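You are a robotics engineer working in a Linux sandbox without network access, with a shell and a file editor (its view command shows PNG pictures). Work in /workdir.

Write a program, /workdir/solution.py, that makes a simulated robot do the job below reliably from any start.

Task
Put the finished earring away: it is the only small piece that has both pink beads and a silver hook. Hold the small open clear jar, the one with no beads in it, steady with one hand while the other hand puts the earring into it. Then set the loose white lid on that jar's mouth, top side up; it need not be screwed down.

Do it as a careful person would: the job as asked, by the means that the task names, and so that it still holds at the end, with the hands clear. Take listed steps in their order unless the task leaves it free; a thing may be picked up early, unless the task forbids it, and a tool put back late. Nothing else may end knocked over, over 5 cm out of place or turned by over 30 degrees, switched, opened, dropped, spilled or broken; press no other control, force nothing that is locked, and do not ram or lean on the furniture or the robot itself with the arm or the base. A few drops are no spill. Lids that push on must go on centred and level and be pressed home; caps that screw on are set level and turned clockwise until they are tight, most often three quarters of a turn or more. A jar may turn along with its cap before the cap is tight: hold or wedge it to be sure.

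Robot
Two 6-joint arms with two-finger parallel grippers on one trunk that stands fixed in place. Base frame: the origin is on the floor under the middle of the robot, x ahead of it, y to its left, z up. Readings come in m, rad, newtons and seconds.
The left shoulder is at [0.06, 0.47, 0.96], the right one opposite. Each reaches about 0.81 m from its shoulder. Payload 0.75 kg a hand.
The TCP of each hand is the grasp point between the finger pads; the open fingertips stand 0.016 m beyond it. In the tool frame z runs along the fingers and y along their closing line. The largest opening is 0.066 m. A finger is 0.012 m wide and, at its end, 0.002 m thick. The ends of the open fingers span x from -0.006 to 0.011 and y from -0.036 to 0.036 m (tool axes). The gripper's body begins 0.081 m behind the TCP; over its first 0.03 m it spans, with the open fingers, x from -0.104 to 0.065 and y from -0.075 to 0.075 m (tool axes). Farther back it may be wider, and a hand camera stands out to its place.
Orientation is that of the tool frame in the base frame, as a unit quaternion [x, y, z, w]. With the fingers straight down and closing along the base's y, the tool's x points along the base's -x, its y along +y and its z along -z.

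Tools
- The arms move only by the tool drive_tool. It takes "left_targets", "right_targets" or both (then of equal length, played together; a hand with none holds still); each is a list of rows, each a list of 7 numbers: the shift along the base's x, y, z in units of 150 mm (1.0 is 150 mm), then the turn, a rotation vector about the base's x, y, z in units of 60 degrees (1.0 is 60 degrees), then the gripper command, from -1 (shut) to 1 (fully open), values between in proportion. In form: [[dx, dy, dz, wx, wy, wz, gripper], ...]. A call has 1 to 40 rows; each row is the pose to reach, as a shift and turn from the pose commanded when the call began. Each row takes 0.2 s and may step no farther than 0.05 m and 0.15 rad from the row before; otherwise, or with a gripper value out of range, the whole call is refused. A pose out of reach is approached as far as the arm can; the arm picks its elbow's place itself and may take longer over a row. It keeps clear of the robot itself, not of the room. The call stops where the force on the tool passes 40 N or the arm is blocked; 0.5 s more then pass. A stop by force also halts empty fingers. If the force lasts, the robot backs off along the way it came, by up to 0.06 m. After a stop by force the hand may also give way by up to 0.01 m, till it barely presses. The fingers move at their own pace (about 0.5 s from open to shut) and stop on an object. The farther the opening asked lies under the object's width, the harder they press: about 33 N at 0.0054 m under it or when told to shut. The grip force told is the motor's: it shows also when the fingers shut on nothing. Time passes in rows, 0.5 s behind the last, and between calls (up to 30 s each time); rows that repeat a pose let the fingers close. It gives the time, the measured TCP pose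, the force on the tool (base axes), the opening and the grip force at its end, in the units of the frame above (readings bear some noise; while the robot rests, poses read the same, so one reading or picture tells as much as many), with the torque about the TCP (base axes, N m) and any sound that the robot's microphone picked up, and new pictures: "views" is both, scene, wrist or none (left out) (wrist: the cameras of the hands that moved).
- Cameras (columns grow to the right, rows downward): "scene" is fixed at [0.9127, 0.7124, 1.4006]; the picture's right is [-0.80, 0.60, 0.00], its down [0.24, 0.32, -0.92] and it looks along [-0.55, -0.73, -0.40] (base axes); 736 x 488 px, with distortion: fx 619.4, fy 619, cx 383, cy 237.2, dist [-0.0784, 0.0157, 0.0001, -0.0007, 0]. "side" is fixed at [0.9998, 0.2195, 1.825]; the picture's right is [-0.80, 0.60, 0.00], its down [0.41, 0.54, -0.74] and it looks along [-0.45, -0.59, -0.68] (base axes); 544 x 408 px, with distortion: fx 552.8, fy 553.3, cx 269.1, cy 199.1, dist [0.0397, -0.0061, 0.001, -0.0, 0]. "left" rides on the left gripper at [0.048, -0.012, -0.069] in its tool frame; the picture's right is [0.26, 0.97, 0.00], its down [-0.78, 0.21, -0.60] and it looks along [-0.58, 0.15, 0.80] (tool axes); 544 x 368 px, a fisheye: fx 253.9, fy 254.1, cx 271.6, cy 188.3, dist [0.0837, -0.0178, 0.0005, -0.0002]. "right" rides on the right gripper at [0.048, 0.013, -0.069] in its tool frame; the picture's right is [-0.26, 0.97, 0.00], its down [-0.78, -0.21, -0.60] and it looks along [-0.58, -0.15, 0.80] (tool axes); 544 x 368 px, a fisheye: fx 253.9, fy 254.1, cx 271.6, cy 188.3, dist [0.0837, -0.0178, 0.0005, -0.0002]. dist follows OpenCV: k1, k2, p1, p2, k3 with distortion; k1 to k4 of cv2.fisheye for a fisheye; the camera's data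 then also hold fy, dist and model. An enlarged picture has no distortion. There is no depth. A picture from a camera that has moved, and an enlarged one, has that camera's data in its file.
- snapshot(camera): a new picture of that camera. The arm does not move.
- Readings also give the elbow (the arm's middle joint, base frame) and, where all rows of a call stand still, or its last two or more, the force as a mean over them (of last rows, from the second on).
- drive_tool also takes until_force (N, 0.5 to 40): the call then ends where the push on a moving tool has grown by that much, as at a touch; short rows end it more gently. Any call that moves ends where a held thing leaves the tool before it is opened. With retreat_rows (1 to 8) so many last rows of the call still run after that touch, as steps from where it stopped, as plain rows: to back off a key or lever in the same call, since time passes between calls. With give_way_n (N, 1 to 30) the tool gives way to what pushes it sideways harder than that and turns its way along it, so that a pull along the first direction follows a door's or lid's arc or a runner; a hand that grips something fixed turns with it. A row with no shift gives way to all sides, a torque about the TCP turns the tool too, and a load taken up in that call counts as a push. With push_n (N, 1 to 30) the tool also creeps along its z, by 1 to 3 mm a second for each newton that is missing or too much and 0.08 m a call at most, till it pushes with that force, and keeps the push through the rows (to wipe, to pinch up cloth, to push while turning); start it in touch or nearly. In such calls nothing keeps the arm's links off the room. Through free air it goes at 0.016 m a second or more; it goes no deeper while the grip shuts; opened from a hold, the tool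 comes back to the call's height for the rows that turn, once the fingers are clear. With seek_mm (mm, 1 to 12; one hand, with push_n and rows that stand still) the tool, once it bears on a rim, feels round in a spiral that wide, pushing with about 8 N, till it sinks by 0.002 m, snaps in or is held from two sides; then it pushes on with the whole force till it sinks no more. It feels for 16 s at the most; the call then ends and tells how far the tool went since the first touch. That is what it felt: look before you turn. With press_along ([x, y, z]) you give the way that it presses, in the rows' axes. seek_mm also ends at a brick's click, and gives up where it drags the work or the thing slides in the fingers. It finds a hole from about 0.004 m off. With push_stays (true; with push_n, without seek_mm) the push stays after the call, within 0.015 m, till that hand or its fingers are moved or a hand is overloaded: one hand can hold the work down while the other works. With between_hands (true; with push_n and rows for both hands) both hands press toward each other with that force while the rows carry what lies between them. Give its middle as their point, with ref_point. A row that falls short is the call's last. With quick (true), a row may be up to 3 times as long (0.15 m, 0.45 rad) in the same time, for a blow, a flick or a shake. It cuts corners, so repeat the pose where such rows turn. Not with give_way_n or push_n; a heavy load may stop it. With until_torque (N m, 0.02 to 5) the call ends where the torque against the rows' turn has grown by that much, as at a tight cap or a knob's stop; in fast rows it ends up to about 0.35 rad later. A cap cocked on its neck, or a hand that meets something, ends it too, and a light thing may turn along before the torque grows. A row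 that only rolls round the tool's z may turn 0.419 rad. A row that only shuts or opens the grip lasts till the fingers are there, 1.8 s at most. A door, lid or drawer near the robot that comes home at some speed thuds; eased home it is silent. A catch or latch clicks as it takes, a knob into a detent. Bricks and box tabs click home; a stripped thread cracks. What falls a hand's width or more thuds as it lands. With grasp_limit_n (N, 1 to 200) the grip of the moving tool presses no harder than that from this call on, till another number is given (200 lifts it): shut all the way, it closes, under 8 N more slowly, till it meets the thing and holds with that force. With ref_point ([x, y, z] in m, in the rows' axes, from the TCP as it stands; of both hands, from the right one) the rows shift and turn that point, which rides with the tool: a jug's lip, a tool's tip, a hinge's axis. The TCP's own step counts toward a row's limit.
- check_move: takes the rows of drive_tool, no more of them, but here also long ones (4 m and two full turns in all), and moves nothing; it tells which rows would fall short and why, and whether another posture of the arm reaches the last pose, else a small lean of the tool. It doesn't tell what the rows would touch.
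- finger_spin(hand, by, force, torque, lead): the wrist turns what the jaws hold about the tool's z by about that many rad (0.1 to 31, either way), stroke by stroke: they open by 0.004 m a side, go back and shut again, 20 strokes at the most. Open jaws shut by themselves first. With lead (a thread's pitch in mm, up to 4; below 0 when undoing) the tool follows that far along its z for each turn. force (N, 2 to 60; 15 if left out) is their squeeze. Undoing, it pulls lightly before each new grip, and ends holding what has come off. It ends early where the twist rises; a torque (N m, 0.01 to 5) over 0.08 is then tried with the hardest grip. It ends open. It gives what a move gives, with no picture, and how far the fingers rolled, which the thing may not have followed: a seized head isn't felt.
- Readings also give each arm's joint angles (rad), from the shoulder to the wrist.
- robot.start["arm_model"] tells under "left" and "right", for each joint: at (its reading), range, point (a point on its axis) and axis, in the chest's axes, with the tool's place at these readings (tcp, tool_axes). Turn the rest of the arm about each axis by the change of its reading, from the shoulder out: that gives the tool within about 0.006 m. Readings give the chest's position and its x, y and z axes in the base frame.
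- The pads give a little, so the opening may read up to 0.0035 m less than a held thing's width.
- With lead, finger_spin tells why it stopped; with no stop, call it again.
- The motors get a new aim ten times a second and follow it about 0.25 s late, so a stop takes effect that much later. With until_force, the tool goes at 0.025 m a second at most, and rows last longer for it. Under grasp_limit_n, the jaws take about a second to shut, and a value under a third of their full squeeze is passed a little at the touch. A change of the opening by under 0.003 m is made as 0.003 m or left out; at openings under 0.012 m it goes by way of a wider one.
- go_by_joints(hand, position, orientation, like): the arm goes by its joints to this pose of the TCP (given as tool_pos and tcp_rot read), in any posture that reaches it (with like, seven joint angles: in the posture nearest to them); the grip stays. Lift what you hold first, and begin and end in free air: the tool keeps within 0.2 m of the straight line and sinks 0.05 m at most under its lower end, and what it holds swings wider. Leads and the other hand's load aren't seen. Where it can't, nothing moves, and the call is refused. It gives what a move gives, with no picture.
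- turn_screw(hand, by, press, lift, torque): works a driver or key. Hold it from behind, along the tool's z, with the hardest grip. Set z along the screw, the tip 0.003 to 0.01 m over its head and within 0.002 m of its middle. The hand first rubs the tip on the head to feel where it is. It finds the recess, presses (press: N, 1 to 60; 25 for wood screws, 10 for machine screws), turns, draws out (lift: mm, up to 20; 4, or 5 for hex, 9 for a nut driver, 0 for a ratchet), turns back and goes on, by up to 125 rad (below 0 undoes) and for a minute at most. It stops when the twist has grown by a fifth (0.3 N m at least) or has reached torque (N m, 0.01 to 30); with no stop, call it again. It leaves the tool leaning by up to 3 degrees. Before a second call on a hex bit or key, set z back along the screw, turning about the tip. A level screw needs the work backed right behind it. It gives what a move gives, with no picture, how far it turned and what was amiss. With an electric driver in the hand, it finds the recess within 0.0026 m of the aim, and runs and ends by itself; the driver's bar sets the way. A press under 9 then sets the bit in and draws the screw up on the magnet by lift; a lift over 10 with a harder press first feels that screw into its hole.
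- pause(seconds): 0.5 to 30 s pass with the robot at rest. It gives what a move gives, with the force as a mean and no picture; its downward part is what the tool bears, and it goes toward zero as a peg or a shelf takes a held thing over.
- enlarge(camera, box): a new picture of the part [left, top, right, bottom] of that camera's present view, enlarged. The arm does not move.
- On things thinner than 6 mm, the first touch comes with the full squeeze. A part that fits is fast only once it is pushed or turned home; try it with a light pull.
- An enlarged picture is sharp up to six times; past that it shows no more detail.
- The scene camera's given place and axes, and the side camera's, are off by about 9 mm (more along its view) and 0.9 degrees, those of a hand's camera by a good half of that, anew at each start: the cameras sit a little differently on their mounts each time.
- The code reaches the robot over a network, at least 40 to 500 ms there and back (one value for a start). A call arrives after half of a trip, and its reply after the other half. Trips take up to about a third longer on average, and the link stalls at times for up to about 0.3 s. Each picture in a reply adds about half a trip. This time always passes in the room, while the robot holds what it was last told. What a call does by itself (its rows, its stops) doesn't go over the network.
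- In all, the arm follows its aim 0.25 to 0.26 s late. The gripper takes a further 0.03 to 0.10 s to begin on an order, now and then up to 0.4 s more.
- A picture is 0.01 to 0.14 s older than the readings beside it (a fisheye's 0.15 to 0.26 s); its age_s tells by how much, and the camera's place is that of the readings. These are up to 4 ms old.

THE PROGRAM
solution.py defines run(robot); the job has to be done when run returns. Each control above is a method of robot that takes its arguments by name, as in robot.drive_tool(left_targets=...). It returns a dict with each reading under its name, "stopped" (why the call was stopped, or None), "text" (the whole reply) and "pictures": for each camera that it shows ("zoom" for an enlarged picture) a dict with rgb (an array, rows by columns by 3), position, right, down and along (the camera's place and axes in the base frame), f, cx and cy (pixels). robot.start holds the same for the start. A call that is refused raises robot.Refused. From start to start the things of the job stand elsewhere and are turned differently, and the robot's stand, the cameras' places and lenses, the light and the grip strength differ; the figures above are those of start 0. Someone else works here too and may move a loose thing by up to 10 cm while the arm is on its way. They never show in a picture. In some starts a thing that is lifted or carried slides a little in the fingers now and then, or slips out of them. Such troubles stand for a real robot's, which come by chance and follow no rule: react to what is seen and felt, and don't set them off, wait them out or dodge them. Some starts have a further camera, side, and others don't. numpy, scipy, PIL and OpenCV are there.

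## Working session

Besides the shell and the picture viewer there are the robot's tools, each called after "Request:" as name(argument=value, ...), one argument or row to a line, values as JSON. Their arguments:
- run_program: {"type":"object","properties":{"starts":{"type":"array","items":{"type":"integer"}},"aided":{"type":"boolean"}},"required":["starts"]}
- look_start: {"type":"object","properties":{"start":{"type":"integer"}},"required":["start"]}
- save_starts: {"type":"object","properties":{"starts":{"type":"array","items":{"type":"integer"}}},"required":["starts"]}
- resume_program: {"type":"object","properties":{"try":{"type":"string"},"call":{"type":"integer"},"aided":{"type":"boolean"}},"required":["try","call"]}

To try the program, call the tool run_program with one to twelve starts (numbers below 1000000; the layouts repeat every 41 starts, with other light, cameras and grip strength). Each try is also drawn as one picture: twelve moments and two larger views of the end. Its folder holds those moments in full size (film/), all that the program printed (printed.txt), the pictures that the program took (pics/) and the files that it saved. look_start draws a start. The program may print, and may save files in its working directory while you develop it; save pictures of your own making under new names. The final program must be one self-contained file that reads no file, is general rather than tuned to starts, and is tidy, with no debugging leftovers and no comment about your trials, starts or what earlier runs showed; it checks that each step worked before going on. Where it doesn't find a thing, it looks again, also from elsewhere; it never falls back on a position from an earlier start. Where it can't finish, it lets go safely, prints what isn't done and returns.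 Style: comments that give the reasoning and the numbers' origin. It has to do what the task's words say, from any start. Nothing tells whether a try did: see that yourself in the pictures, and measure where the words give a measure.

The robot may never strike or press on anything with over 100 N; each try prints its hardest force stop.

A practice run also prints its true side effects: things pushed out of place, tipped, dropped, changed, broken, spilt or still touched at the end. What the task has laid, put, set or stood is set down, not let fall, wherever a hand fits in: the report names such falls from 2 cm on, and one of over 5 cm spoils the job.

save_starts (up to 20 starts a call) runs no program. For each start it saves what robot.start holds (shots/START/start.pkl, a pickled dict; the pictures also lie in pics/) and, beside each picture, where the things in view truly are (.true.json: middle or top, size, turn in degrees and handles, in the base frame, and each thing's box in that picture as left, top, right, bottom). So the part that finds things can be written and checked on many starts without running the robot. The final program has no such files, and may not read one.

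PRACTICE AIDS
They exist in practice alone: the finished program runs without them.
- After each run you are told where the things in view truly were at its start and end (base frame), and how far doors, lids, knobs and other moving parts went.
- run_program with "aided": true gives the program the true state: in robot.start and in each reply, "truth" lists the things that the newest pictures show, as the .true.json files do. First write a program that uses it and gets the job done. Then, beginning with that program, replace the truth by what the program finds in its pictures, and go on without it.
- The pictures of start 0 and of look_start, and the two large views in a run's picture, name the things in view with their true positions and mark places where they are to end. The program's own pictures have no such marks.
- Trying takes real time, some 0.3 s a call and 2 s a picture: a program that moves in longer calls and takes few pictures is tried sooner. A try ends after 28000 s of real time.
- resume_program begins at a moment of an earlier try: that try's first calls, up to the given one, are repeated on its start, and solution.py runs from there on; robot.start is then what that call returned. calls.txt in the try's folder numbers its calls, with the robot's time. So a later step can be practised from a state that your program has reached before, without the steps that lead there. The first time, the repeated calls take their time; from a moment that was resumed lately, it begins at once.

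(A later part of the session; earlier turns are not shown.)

```bash
cd /workdir && ls && ls dev && wc -l dev/see.py dev/arm.py dev/job.py && cat dev/mode && cat dev/see.py
```

```text
dev
pics
runs
shots
solution.py
start0
v
G.npy
P.json
__pycache__
arm.py
cams.py
data.py
exp1.py
exp2.py
exp3.py
fing.py
job.py
job_v1.py
lib0.py
mode
mont.py
pics.py
rep.py
see.py
state.pkl
summ.py
t1.py
t10.py
t11.py
t12.py
t13.py
t14.py
t15.py
t16.py
t17.py
t18.py
t19.py
t2.py
t3.py
t4.py
t5.py
t6.py
t7.py
t8.py
t9.py
wrapper.py
  319 dev/see.py
  246 dev/arm.py
  493 dev/job.py
 1058 total
lid
from collections import namedtuple
from contextlib import suppress
from itertools import product

import cv2
import numpy as np
from scipy import ndimage
from scipy.optimize import least_squares
from scipy.spatial.transform import Rotation

MM = 0.001
UP = np.array([0.0, 0.0, 1.0])
TIP = 0.016
BENCH = 0.76


def unit(v):
    return v / np.linalg.norm(v, axis=-1, keepdims=True)


def turn(rotvec):
    return Rotation.from_rotvec(rotvec).as_matrix()


def rotvec(matrix):
    return Rotation.from_matrix(matrix).as_rotvec()


def heading(angle):
    return np.stack([np.cos(angle), np.sin(angle), np.zeros_like(angle)], -1)


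class View:
    def __init__(self, picture, position=None, axes=None):
        self.picture = picture
        self.rgb = picture["rgb"].astype(np.float32)
        self.grey = self.rgb.mean(2)
        self.position = np.array(picture["position"]) if position is None else position
        self.axes = picture_axes(picture) if axes is None else axes
        self.f = np.array([picture["f"], picture.get("fy", picture["f"])])
        self.centre = np.array([picture["cx"], picture["cy"]])
        self.fisheye = picture.get("model") == "fisheye"
        self.dist = picture.get("dist", [0.0] * 4)

    def project(self, points):
        p = (points - self.position) @ self.axes
        k = self.dist
        if self.fisheye:
            r = np.hypot(p[..., 0], p[..., 1]) + 1e-12
            t = np.arctan2(r, p[..., 2])
            t2 = t * t
            scale = t * (1 + t2 * (k[0] + t2 * (k[1] + t2 * (k[2] + t2 * k[3])))) / r
        else:
            z = np.maximum(p[..., 2], 1e-6)
            r2 = np.minimum((p[..., 0] ** 2 + p[..., 1] ** 2) / z ** 2, 2.0)
            scale = (1 + r2 * (k[0] + r2 * k[1])) / z
        return self.centre + self.f * p[..., :2] * scale[..., None]

    def sample(self, image, pixels):
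        uv = np.clip(pixels, -9, 9999).astype(np.float32)
        return cv2.remap(image, uv[..., 0], uv[..., 1], cv2.INTER_LINEAR, borderValue=(np.nan,) * 3)


def picture_axes(picture):
    axes = np.stack([picture["right"], picture["down"], picture["along"]], 1)
    return Rotation.from_matrix(axes).as_matrix()


# ---- fingers
def finger_edges(width):
    edges = []
    for side in (1, -1):
        y = side * width / 2
        along = np.linspace(0.2, 0.8, 6)[:, None]
        front, back = np.array([8.5 * MM, y, TIP]), np.array([-1.1 * MM, y, TIP])
        edges.append((front + (back - front) * along, [0, side, 0]))
        depth = np.linspace(4, 45, 20)[:, None] * MM
        edges.append((back + depth * [-0.355, side * 0.096, -1], [1, side, 0]))
        depth = np.linspace(4, 34, 16)[:, None] * MM
        edges.append((front + [0, side * 2.2 * MM, 0] + depth * [0.207, side * 0.415, -1], [-1, -side, 0]))
    return edges


def outward_normals(view, points, inner_points):
    pixels = view.project(points)
    normals = unit(np.gradient(pixels, axis=0)[:, ::-1] * [1, -1])
    return pixels, normals * np.sign(((pixels - view.project(inner_points)) * normals).sum())


def find_edges(view, image, pixels, normals, reach, sign=1):
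    steps = np.linspace(-1, 1, max(17, int(8 * reach) | 1)) * reach
    values = view.sample(image, pixels[:, None] + steps[None, :, None] * normals[:, None])
    rise = np.gradient(values, steps, axis=1)
    seen = np.isfinite(rise).all(1)
    rise = np.nan_to_num(sign * rise if sign else np.abs(rise))
    best = rise.argmax(1)
    top = rise.max(1)
    regions = np.cumsum(rise < 0.6 * top[:, None], 1)
    weights = np.clip(rise - 0.6 * top[:, None], 0, None) * (regions == regions[np.arange(len(best)), best][:, None])
    offsets = (weights * steps).sum(1) / (weights.sum(1) + 1e-9)
    inside = (best > 0) & (best < len(steps) - 1)
    return pixels + offsets[:, None] * normals, np.where(seen, top * inside, np.nan)


def calibrate_mount(picture, position, axes, width):
    view = View(picture)
    image = cv2.GaussianBlur(view.grey, (0, 0), 0.6)
    edges = finger_edges(width)
    points = np.vstack([p for p, _ in edges])

    def place(x):
        view.position, view.axes = position + x[:3], turn(x[3:]) @ axes

    x = np.zeros(6)
    for reach in (40, 25, 12, 5, 4):
        place(x)
        pixels, normals = map(np.vstack, zip(*[outward_normals(view, p, p + MM * np.array(i)) for p, i in edges]))
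        found, strength = find_edges(view, image, pixels, normals, reach)
        good = strength > 6

        def misfit(x):
            place(x)
            gaps = ((view.project(points) - found) * normals).sum(1)[good]
            return np.r_[gaps, x[:3] / 0.02, x[3:] / (0.01 if reach < 10 else 0.002)]
        x = least_squares(misfit, x, loss="cauchy", f_scale=reach / 10, x_scale=0.01).x
    agree = (np.abs(misfit(x)[:-6]) < 0.5).sum() / len(points)
    return view.position, view.axes, agree


class Plan:
    """top view"""
    def __init__(self, view, centre, half, step, axes=np.eye(3)):
        self.step, self.n = step, int(half / step)
        ticks = np.arange(-self.n, self.n + 1) * step
        x, y = np.meshgrid(ticks, ticks)
        self.points = centre + np.stack([x, y, 0 * x], -1) @ axes.T
        self.view, self.pixels = view, view.project(self.points)

    def of(self, image):
        return self.view.sample(image, self.pixels)


Edge = namedtuple("Edge", "radius height rounding sign half")
Round = namedtuple("Round", "name height edges")
JAR = Round("jar", 45.6 * MM, [Edge(21.2 * MM, -1.15 * MM, 1.15 * MM, -1, 0), Edge(19.5 * MM, 0, 0, 1, 0)])
SHADED_JAR = Round("jar", JAR.height, [edge._replace(sign=0) for edge in JAR.edges])
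LID = Round("lid", 12 * MM, [Edge(21.3 * MM, -1 * MM, 0.8 * MM, -1, 0)])
SHADED_LID = Round("lid", 12 * MM, [Edge(21.3 * MM, -1 * MM, 0.9 * MM, 0, -1), Edge(21.4 * MM, -0.2 * MM, 0, 0, 1), Edge(22.2 * MM, -12 * MM, 0, 0, 1)])
ANGLES = np.arange(90) * 2 * np.pi / 90


def spokes(axis):
    first = unit(np.cross([0, 1, 0], axis))
    return np.cos(ANGLES)[:, None] * first + np.sin(ANGLES)[:, None] * np.cross(axis, first)


def cylinder(top, axis, radius, length):
    rim = top + radius * spokes(axis)
    return np.vstack([rim, rim - length * axis])


def log_image(view, hidden=()):
    """Log brightness, with NaN on the black fingers and behind the convex bodies in `hidden`."""
    size = max(3, int(view.f[0] / 60) | 1)
    dark = (view.grey < 0.45 * np.percentile(view.grey, 80)).astype(np.uint8)
    dark = cv2.dilate(cv2.morphologyEx(dark, cv2.MORPH_OPEN, np.ones((size, size))), np.ones((size + 2, size + 2)))
    for points in hidden:
        cv2.fillConvexPoly(dark, cv2.convexHull(np.clip(view.project(points), -5000, 5000).astype(np.int32)), 1)
    smooth = cv2.GaussianBlur(view.grey, (0, 0), max(0.6, view.f[0] / 600))
    return np.where(dark == 0, np.log(smooth + 5), np.nan).astype(np.float32)


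def round_candidates(view, image, thing, around, half, wide):
    """(score, centre, axis) of the circles that match the thing's edges, the best first."""
    step, tilts, scales = (MM, [0], 1.07 ** np.arange(-2, 3)) if wide else (0.6 * MM, [-0.1, 0, 0.1], 1.06 ** np.arange(-5, 6))
    ticks = np.arange(-int(0.033 / step), int(0.033 / step) + 1) * step
    offsets = ticks + 1j * ticks[:, None]
    power = 1 if thing.edges[0].sign else 2
    kernels = []
    for scale in scales:
        bands = [np.exp(-0.5 * ((abs(offsets) - scale * (edge.radius + edge.rounding)) / (0.8 * MM)) ** 2) for edge in thing.edges]
        kernels.append(np.mean([(edge.sign or 1) * band / band.sum() for edge, band in zip(thing.edges, bands)], 0) * np.exp(1j * power * np.angle(offsets)))
    found = []
    for tilt in product(tilts, tilts, [0]):
        plan = Plan(view, around, half, step, turn(tilt))
        gy, gx = map(np.nan_to_num, np.gradient(cv2.GaussianBlur(plan.of(image), (0, 0), 0.7)))
        slope = np.hypot(gx, gy)
        field = slope / (slope + 0.012 * step / MM) * np.exp(1j * power * np.arctan2(gy, gx))
        scores = [sum(cv2.filter2D(np.float32(part(field)), -1, np.float32(part(kernel))) for part in (np.real, np.imag)) for kernel in kernels]
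        score, which = np.max(scores, 0), np.argmax(scores, 0)
        for peak in zip(*np.nonzero((score == ndimage.maximum_filter(score, int(0.012 / step))) & (score > 0.04))):
            found.append((score[peak], view.position + (plan.points[peak] - view.position) / scales[which[peak]], turn(tilt) @ UP))
    return sorted(found, key=lambda candidate: -candidate[0])


Fit = namedtuple("Fit", "centre axis quality seen debug")


def fit_round(view, image, thing, centre, axis=UP, tilt_doubt=0.05, pinned=np.zeros(3), search=2.5 * MM):
    rays = spokes(axis)
    frame = np.array([rays[0], np.cross(axis, rays[0])])
    near = np.where(rays @ unit(view.position - centre) > 0.2, 1, -1)
    used = np.concatenate([near * edge.half >= 0 for edge in thing.edges])

    def circles(x):
        tilt = turn(x[3:] @ frame)
        return [x[:3] + (edge.radius * rays + edge.height * axis) @ tilt.T for edge in thing.edges]

    x = np.r_[centre, 0, 0]
    for reach in np.geomspace(search, 0.8 * MM, 4):
        parts = []
        for points, edge in zip(circles(x), thing.edges):
            pixels, outward = outward_normals(view, points, points.mean(0))
            across = unit(np.cross(np.gradient(points, axis=0), points - view.position))
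            scale = np.abs(((view.project(points + 0.1 * MM * across) - pixels) * outward).sum(1)) / (0.1 * MM)
            shift = outward * (edge.rounding * scale)[:, None]
            found, rise = find_edges(view, image, pixels + shift, outward, max(1.5, reach * scale.mean()), edge.sign)
            parts.append((found - shift, outward, rise * scale * MM, scale))
        found, normals, strength, scales = (np.concatenate(part)[used] for part in zip(*parts))
        seen, strength = np.isfinite(strength), np.nan_to_num(strength)
        weight = np.clip(strength / max(np.percentile(strength, 75), 0.02), 0, 1)
        start = x

        def gaps(x):
            return ((view.project(np.vstack(circles(x))[used]) - found) * normals).sum(1) / scales

        def misfit(x):
            held = (x[:3] - centre) @ pinned / (0.5 * MM), np.cross(x[3:] @ frame, axis) @ pinned / 0.02
            return np.r_[weight * np.arcsinh(gaps(x) / (reach / 5)) / 2, x[3:] / tilt_doubt, (x[:3] - start[:3]) / 0.02, held]
        x = least_squares(misfit, x, x_scale=0.01, loss="soft_l1", f_scale=0.5, max_nfev=12).x
    agree = (np.abs(gaps(x)) < max(0.3 * MM, 0.5 / scales.mean())) * np.clip(strength / 0.03, 0, 1)
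    return Fit(x[:3], turn(x[3:] @ frame) @ axis, agree.sum() / max(seen.sum(), 0.6 * len(seen)), seen.mean(), (found, agree, view.project(np.vstack(circles(x))[used])))


def best_fit(view, image, thing, starts, **options):
    return max((fit_round(view, image, thing, *start, **options) for start in starts), key=lambda fit: fit.quality)


def is_flat(view, image, fit):
    """True where nothing stands out within the circle: a lid's top, unlike a dish, a ring or the lid's hollow side."""
    values = view.sample(image, view.project(fit.centre + np.arange(2, 19, 2)[:, None, None] * MM * spokes(fit.axis)))
    return np.mean(np.abs(np.diff(values, axis=0)) > 0.032) < 0.1


# ---- earring
BEAD = 3.0 * MM
PIVOT = 7.9 * MM
HOOK = np.array([[0, 0], [3.8, 0], [9.0, 2.7], [10.2, 7.0], [12.5, 9.9], [15.5, 10.3], [18.5, 8.0], [20.2, 3.5], [21.7, 0.0], [29.4, -6.6]]) * 0.96 * MM


def pinkness(view):
    """How much red and blue both exceed green, against the bench's own white."""
    white = np.median(view.rgb[view.grey > np.percentile(view.grey, 60)], 0)
    rgb = cv2.GaussianBlur(view.rgb / white, (0, 0), 0.8) + 0.1
    return np.log(np.minimum(rgb[..., 0], rgb[..., 2]) / rgb[..., 1]).astype(np.float32)


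def pink_spots(view, around, half):
    """(centre, axis angle, area, strength) of the bead-sized pink spots on the level of `around`."""
    plan = Plan(view, around, half, MM if half > 0.07 else 0.25 * MM)
    pink = np.nan_to_num(plan.of(pinkness(view)))
    labels, _ = ndimage.label(pink > 0.03)
    spots = []
    for number, box in enumerate(ndimage.find_objects(labels), 1):
        values = np.where(labels[box] == number, pink[box], 0)
        inside = values > 0.45 * values.max()
        area = inside.sum() * plan.step ** 2
        if 15 * MM ** 2 < area < 150 * MM ** 2 and values.max() > 0.045:
            points = plan.points[box][inside]
            long_axis = np.linalg.eigh(np.cov(points[:, :2].T))[1][:, 1]
            spots.append((points.mean(0), np.arctan2(long_axis[1], long_axis[0]), area, values.max()))
    return spots


def pink_amount(view, body):
    """Area times pinkness, as for the spots, within the outline of a convex body."""
    mask = cv2.fillConvexPoly(np.zeros(view.grey.shape, np.uint8), cv2.convexHull(view.project(body).astype(np.int32)), 1)
    pink = pinkness(view)[mask > 0]
    return pink[pink > 0.04].sum() * (np.linalg.norm(body.mean(0) - view.position) / view.f[0]) ** 2


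def hook_points(hinge, side, count=50):
    """The wire in the beads' frame (x from the beads toward the hinge)."""
    length = np.r_[0, np.cumsum(np.linalg.norm(np.diff(HOOK, axis=0), axis=1))]
    along = np.linspace(2 * MM, length[-1], count)
    wire = (np.interp(along, length, HOOK[:, 0]) + 1j * np.interp(along, length, HOOK[:, 1])) * np.exp(1j * hinge) + PIVOT
    return wire if side > 0 else wire.conj()


def fit_hook(view, centre, angle, hidden=()):
    plan = Plan(view, centre - 2 * MM * UP, 0.045, 0.2 * MM)
    grey = cv2.GaussianBlur(np.log(np.nan_to_num(plan.of(view.grey)) + 5).astype(np.float32), (0, 0), 1.0)
    disc = cv2.getStructuringElement(cv2.MORPH_ELLIPSE, (11, 11))
    ridge = np.maximum(cv2.morphologyEx(grey, cv2.MORPH_BLACKHAT, disc), cv2.morphologyEx(grey, cv2.MORPH_TOPHAT, disc))
    ridge = np.clip((ridge - 2 * np.median(ridge)) / 0.1, 0, 1)
    ridge *= np.isfinite(plan.of(log_image(view, hidden)))
    ridge = cv2.GaussianBlur(cv2.dilate(ridge, np.ones((5, 5))), (0, 0), 2.0)

    def value(points):
        rows, columns = (np.clip(np.rint(v / plan.step).astype(int) + plan.n, 0, 2 * plan.n) for v in (points.imag, points.real))
        return ridge[rows, columns]

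    hinges = np.radians(np.arange(-130, 131, 2.0))[:, None]
    ticks = np.linspace(-1.4, 1.4, 5) * MM
    shifts = (ticks + 1j * ticks[:, None]).reshape(-1, 1, 1)
    fits = []
    for end in (angle, angle + np.pi):
        for side in (1, -1):
            for scale in (0.93, 1.0, 1.07):
                wires = ((scale * hook_points(hinges, side) + shifts) * np.exp(1j * end)).reshape(-1, 50)
                cover = value(wires).mean(1)
                fits.append((cover.max(), end, side, wires[cover.argmax()]))
    cover, end, side, wire = max(fits, key=lambda fit: fit[0])
    grid = np.arange(-40, 41) * MM
    grid = (grid + 1j * grid[:, None]).ravel()
    from_wire = np.abs(grid[:, None] - wire).min(1)
    from_beads = np.abs(grid[:, None] - np.linspace(-9, 8, 9) * MM * np.exp(1j * end)).min(1) - 2 * MM
    stray = value(grid[np.abs(np.minimum(from_wire, from_beads) - 5.5 * MM) < 2.5 * MM]).mean()
    return cover, stray, end, side
```

```bash
cd /workdir && cat dev/arm.py
```

```text
from see import *

DEG = np.pi / 180
SLACK = np.array([3.5, 21, 7, 3, 5, 3]) * 0.001
LIMITS = np.array([[-3.05, 0.153, 0.25, -3.05, 0.2, -3.05], [3.05, 3.19, 2.91, 3.05, 2.2, 3.05]])


EXTRA = {}


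def note(*a):
    with open('notes.txt', 'a') as f:
        print(*[np.round(x * 1000, 1) if isinstance(x, np.ndarray) else round(float(x), 3) if isinstance(x, (float, np.floating)) else x for x in a], file=f)


class Trouble(Exception):
    pass


def about(axis, angle):
    c, s = np.cos(angle), np.sin(angle)
    i, j = (axis + 1) % 3, (axis + 2) % 3
    matrix = np.eye(3)
    matrix[i, i], matrix[i, j], matrix[j, i], matrix[j, j] = c, -s, s, c
    return matrix


def bearing(v):
    return np.arctan2(v[1], v[0])


def apart(a, b):
    return np.hypot(*(a - b)[:2])


def stance(facing, lean=0.0, sway=0.0):
    """Tool axes with the camera's side (+x) toward the azimuth `facing`; the hand leans to that side by `lean`."""
    return about(2, facing) @ about(0, sway) @ about(1, lean) @ np.diag([1.0, -1.0, -1.0])


def finger_points(width, depths):
    return np.array([(x, side * (width / 2 + 2.2 * MM + 0.415 * min(depth, 0.06)), TIP - depth) for depth in depths for side in (1, -1)
                     for x in (-1.1 * MM - 0.42 * min(depth, 0.06), 8.5 * MM + 0.207 * depth)])


def hand_points(width):
    """Points on the hand's outline, in the tool frame; the first 36 are the fingers'."""
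    points = []
    points += [(x, y, depth) for x in (-0.025, 0.04) for y in np.linspace(-0.075, 0.075, 7) for depth in (0.088, 0.115)]
    points += [(x, y, depth) for y in (-0.022, 0, 0.022) for x, depth in (
        (0.048, 0.08), (0.065, 0.09), (0.065, 0.12), (-0.055, 0.095), (-0.075, 0.104), (-0.093, 0.113), (-0.104, 0.133))]
    points += [(0.04 * np.cos(a), 0.04 * np.sin(a), depth) for a in np.arange(6) * np.pi / 3 for depth in (0.15, 0.19, 0.23)]
    return np.vstack([finger_points(width, np.linspace(0, 0.088, 9)), np.array(points) * [1, 1, -1] + [0, 0, TIP]])


def clearance(points, posts):
    """Least distance from upright cylinders (middle of the top, radius) and from the robot's platform."""
    gaps = [np.hypot(np.maximum(0, points[:, 0] - 0.16), np.maximum(0, points[:, 2] - 0.87)).min()]
    for top, radius in posts:
        aside = np.linalg.norm(points[:, :2] - top[:2], axis=1) - radius
        gaps.append(np.hypot(np.maximum(0, aside), np.maximum(0, points[:, 2] - top[2])).min())
    return min(gaps)


def shortfall(value, wanted, least):
    """A cost: 0 from the wanted value up, 1 at the least one, infinite below."""
    return np.inf if value < least else (max(0, wanted - value) / (wanted - least)) ** 2


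class Arm:
    def __init__(self, robot, side):
        self.robot, self.side = robot, side
        model = robot.start["arm_model"][side]
        shoulder, elbow, wrist = (np.array(model["point"][k]) for k in (1, 3, 5))
        self.shoulder = shoulder + robot.start["chest position"]
        self.upper, self.fore, self.hand = map(np.linalg.norm, (elbow - shoulder, wrist - elbow, model["tcp"] - wrist))
        self.read(robot.start)
        self.aim = self.position, self.axes
        self.lag = np.array([-SLACK, SLACK])
        self.opening, self.load, self.origins = self.width, None, {}
        self.lens = robot.start["pictures"][side]
        self.mount = calibrate_mount(self.lens, self.axes.T @ (self.lens["position"] - self.position), self.axes.T @ picture_axes(self.lens), self.width)

    def read(self, reply):
        self.reply = reply
        self.position = np.array(reply[self.side + "_tool_pos"])
        self.axes = Rotation.from_quat(reply[self.side + "_tcp_rot"]).as_matrix()
        self.width = reply[self.side + "_gripper_width"]
        self.q = self.joints(self.position, self.axes)

    def at(self, point):
        return self.position + self.axes @ point

    def joints(self, position, axes):
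        wrist = position - self.hand * axes[:, 2] - self.shoulder
        span = np.linalg.norm(wrist)
        swing, rise = bearing(wrist), np.arcsin(wrist[2] / span)
        upper, fore = (np.arccos(np.clip((a * a + span * span - b * b) / (2 * a * span), -1, 1))
                       for a, b in ((self.upper, self.fore), (self.fore, self.upper)))
        m = (about(2, swing) @ about(1, np.pi / 2 - rise + fore)).T @ axes
        return np.array([swing, rise + upper, upper + fore, bearing(m[:, 2]), np.arccos(np.clip(m[2, 2], -1, 1)), np.arctan2(m[2, 1], -m[2, 0])])

    def pose(self, q):
        upper, fore = (about(2, q[0]) @ about(1, np.pi / 2 - rise) for rise in (q[1], q[1] - q[2]))
        axes = fore @ about(2, q[3]) @ about(1, q[4]) @ about(2, q[5])
        return self.shoulder + self.upper * upper[:, 2] + self.fore * fore[:, 2] + self.hand * axes[:, 2], axes

    def margin(self, position, axes, rise=0.0):
        """How far the joints stay from their limits on the way up by `rise`."""
        q = np.array([self.joints(position + h * UP, axes) for h in np.linspace(0, rise, 3 if rise else 1)])
        if np.ptp(q, axis=0).max() > 1.2:
            return -1.0
        return min((q - LIMITS[0]).min(), (LIMITS[1] - q).min())

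    def strain(self, position, axes, rise):
        """A cost of the pose: for joints near their limits, and a little for a twisted wrist."""
        return shortfall(self.margin(position, axes, rise), 0.35, 0.03) + 0.15 * np.abs(self.joints(position, axes)[[3, 5]]).sum()

    def drive(self, poses, **options):
        path = [self.aim]
        for position, axes in poses:
            shift, twist = position - path[-1][0], rotvec(axes @ path[-1][1].T)
            count = int(max(np.linalg.norm(shift) / 0.045, np.linalg.norm(twist) / 0.14)) + 1
            path += [(position - k / count * shift, turn(-k / count * twist) @ axes) for k in range(count - 1, -1, -1)]
        grip = float(np.clip(self.opening / 0.033 - 1, -1, 1))
        for first in range(1, len(path), 40):
            part = path[first:first + 40]
            rows = [[*map(float, (p - self.aim[0]) / 0.15), *map(float, rotvec(a @ self.aim[1].T) / (60 * DEG)), grip] for p, a in part]
            self.read(self.robot.drive_tool(**{self.side + "_targets": rows}, **options))
            self.aim = part[-1]
            short = [key for key in self.reply if "out of reach" in key]
            if self.reply["stopped"] or short:
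                self.aim = self.pose(self.q + self.lag.mean(0))
                raise Trouble(f"the {self.side} hand was stopped: {self.reply['stopped'] or short[0]}")

    def follow(self, path, free=True):
        """path: joint positions."""
        start, before = self.q, self.q
        if (path[-1] < LIMITS[0] - 0.1).any() or (path[-1] > LIMITS[1]).any() or path[-1][2] < 0.1:
            raise Trouble(f"the {self.side} hand cannot reach {path[-1]}")
        way = np.zeros(6)
        aims = []
        for q in path:
            moving = np.abs(q - before) > 0.0008
            way = np.where(moving, np.sign(q - before), way)
            before = np.where(moving, q, before)
            aims.append(q + self.lag.mean(0) + way * (self.lag[1] - self.lag[0]) / 2)
        aims += [aims[-1]] * 2 + ([path[-1] + self.lag.mean(0)] if free else [])
        self.drive([self.pose(q) for q in aims])
        if free:
            far = min(1.0, np.abs(path[-1] - start)[:3].max() / 0.1)
            miss = np.clip((0.6 + 0.4 * far) * (path[-1] - self.q), -0.03, 0.03) * np.abs(way)
            lag = self.lag + miss * np.where([way < 0, way > 0], 1, far)
            band = np.clip(lag[1] - lag[0], 1.4 * SLACK, 2.8 * SLACK)
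            self.lag = np.clip(np.where(way > 0, [lag[1] - band, lag[1]], [lag[0], lag[0] + band]), -0.08, 0.08)

    def line(self, position, axes=None, step=0.02, free=True):
        axes = self.axes if axes is None else axes
        shift, twist = position - self.position, rotvec(axes @ self.axes.T)
        count = int(max(np.linalg.norm(shift) / step, np.linalg.norm(twist) / 0.1)) + 1
        parts = np.r_[np.arange(1, count), count - 0.3, count] / count
        self.follow([self.joints(self.position + s * shift, turn(s * twist) @ self.axes) for s in parts], free)

    def swing(self, position, axes):
        """By the joints, and never lower than on the straight way."""
        goal = self.joints(position, axes)
        count = int(np.abs((goal - self.q) / [0.05, 0.06, 0.08, 0.12, 0.12, 0.12]).max()) + 1
        path = []
        for s in np.r_[np.arange(1, count), count - 0.3, count] / count:
            q = self.q + s * (goal - self.q)
            p, a = self.pose(q)
            dip = max(0, (1 - s) * self.position[2] + s * position[2] - p[2])
            q[:3] = self.joints(p + dip * UP, a)[:3]
            path.append(q)
        self.follow(path)

    def nudge(self, point, target, within=1.1 * MM):
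        """Short moves with the shoulder still, whose friction is the largest: the hand leans a little instead."""
        for _ in range(5):
            hinge = heading(self.q[0] + np.pi / 2)
            first, second = (self.joints(target - a @ point, a) for a in (self.axes, turn(0.02 * hinge) @ self.axes))
            self.follow([first + (second - first) * np.clip((self.q - first)[1] / (second - first)[1], -3, 3)])
            note(' nudge', about(2, -self.q[0]) @ (self.at(point) - target))
            if np.linalg.norm((self.at(point) - target) * [0.6, 0.6, 1]) < within:
                break

    def sweep(self, point, distance):
        """A slow move to the side by the first joint alone, which keeps the height exactly."""
        angle = distance / apart(self.at(point), self.shoulder)
        self.follow([self.q + [part * angle, 0, 0, 0, 0, 0] for part in np.linspace(0.2, 1, 5)])

    def place(self, point, target, axes, within=1.2 * MM, tries=3, step=0.015):
        """Brings a point of the tool to the target."""
        for _ in range(tries):
            self.line(target - axes @ point, axes, step)
            if np.linalg.norm(self.at(point) - target) < within:
                break

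    def touch_down(self, point, target, axes, stride=4 * MM):
        """Lowers the point, plumb over the target, until it is held up or has got there. True if it is held up."""
        height = self.at(point)[2]
        while height > target[2]:
            height -= stride
            before = self.at(point)[2]
            self.line(np.r_[target[:2], height] - axes @ point, axes, stride, free=False)
            if before - self.at(point)[2] < 0.3 * stride and self.at(point)[2] - height > 3 * MM:
                self.rest(2 * MM)
                return True
        self.rest()
        return False

    def rest(self, lift=0.0):
        self.drive([self.pose(self.joints(self.position + lift * UP, self.axes) + self.lag.mean(0))] * 2)

    def grip(self, opening, force=None):
        self.opening = opening
        self.drive([self.aim] * 4, **({"grasp_limit_n": force} if force else {}))

    def take(self, name, least, most):
        if not least < self.width < most:
            self.grip(min(0.066, most + 0.012))
            raise Trouble(f"the {name} is not in the fingers")
        self.load = name
        self.origins.setdefault(name, (self.position, self.axes))

    def release(self, opening):
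        self.load = None
        self.grip(opening)

    def vantage(self, target, axes, point, height):
        """Where the tool has its point that high over the target, and the target in the part of the picture that the fingers leave free."""
        eye, ray = self.mount[0] * [1, 0, 1], axes @ [-0.13, 0, 1]
        return target + ray * (height + (axes @ (eye - point))[2]) / ray[2] - axes @ eye

    def view(self, picture=None):
        picture = picture or self.robot.snapshot(camera=self.side)["pictures"][self.side]
        return View(picture, self.at(self.mount[0]), self.axes @ self.mount[1])

    def close_view(self, point, radius):
        """An enlarged picture round a point."""
        wide = self.view(self.lens)
        size = np.array(wide.rgb.shape[1::-1])
        half = np.clip(radius / np.linalg.norm(point - wide.position) * wide.f[0], 40, 150)
        middle = np.clip(wide.project(point), half, size - half)
        box = [int(v) for v in np.r_[middle - half, middle + half]]
        return self.view(self.robot.enlarge(camera=self.side, box=box)["pictures"]["zoom"])
```

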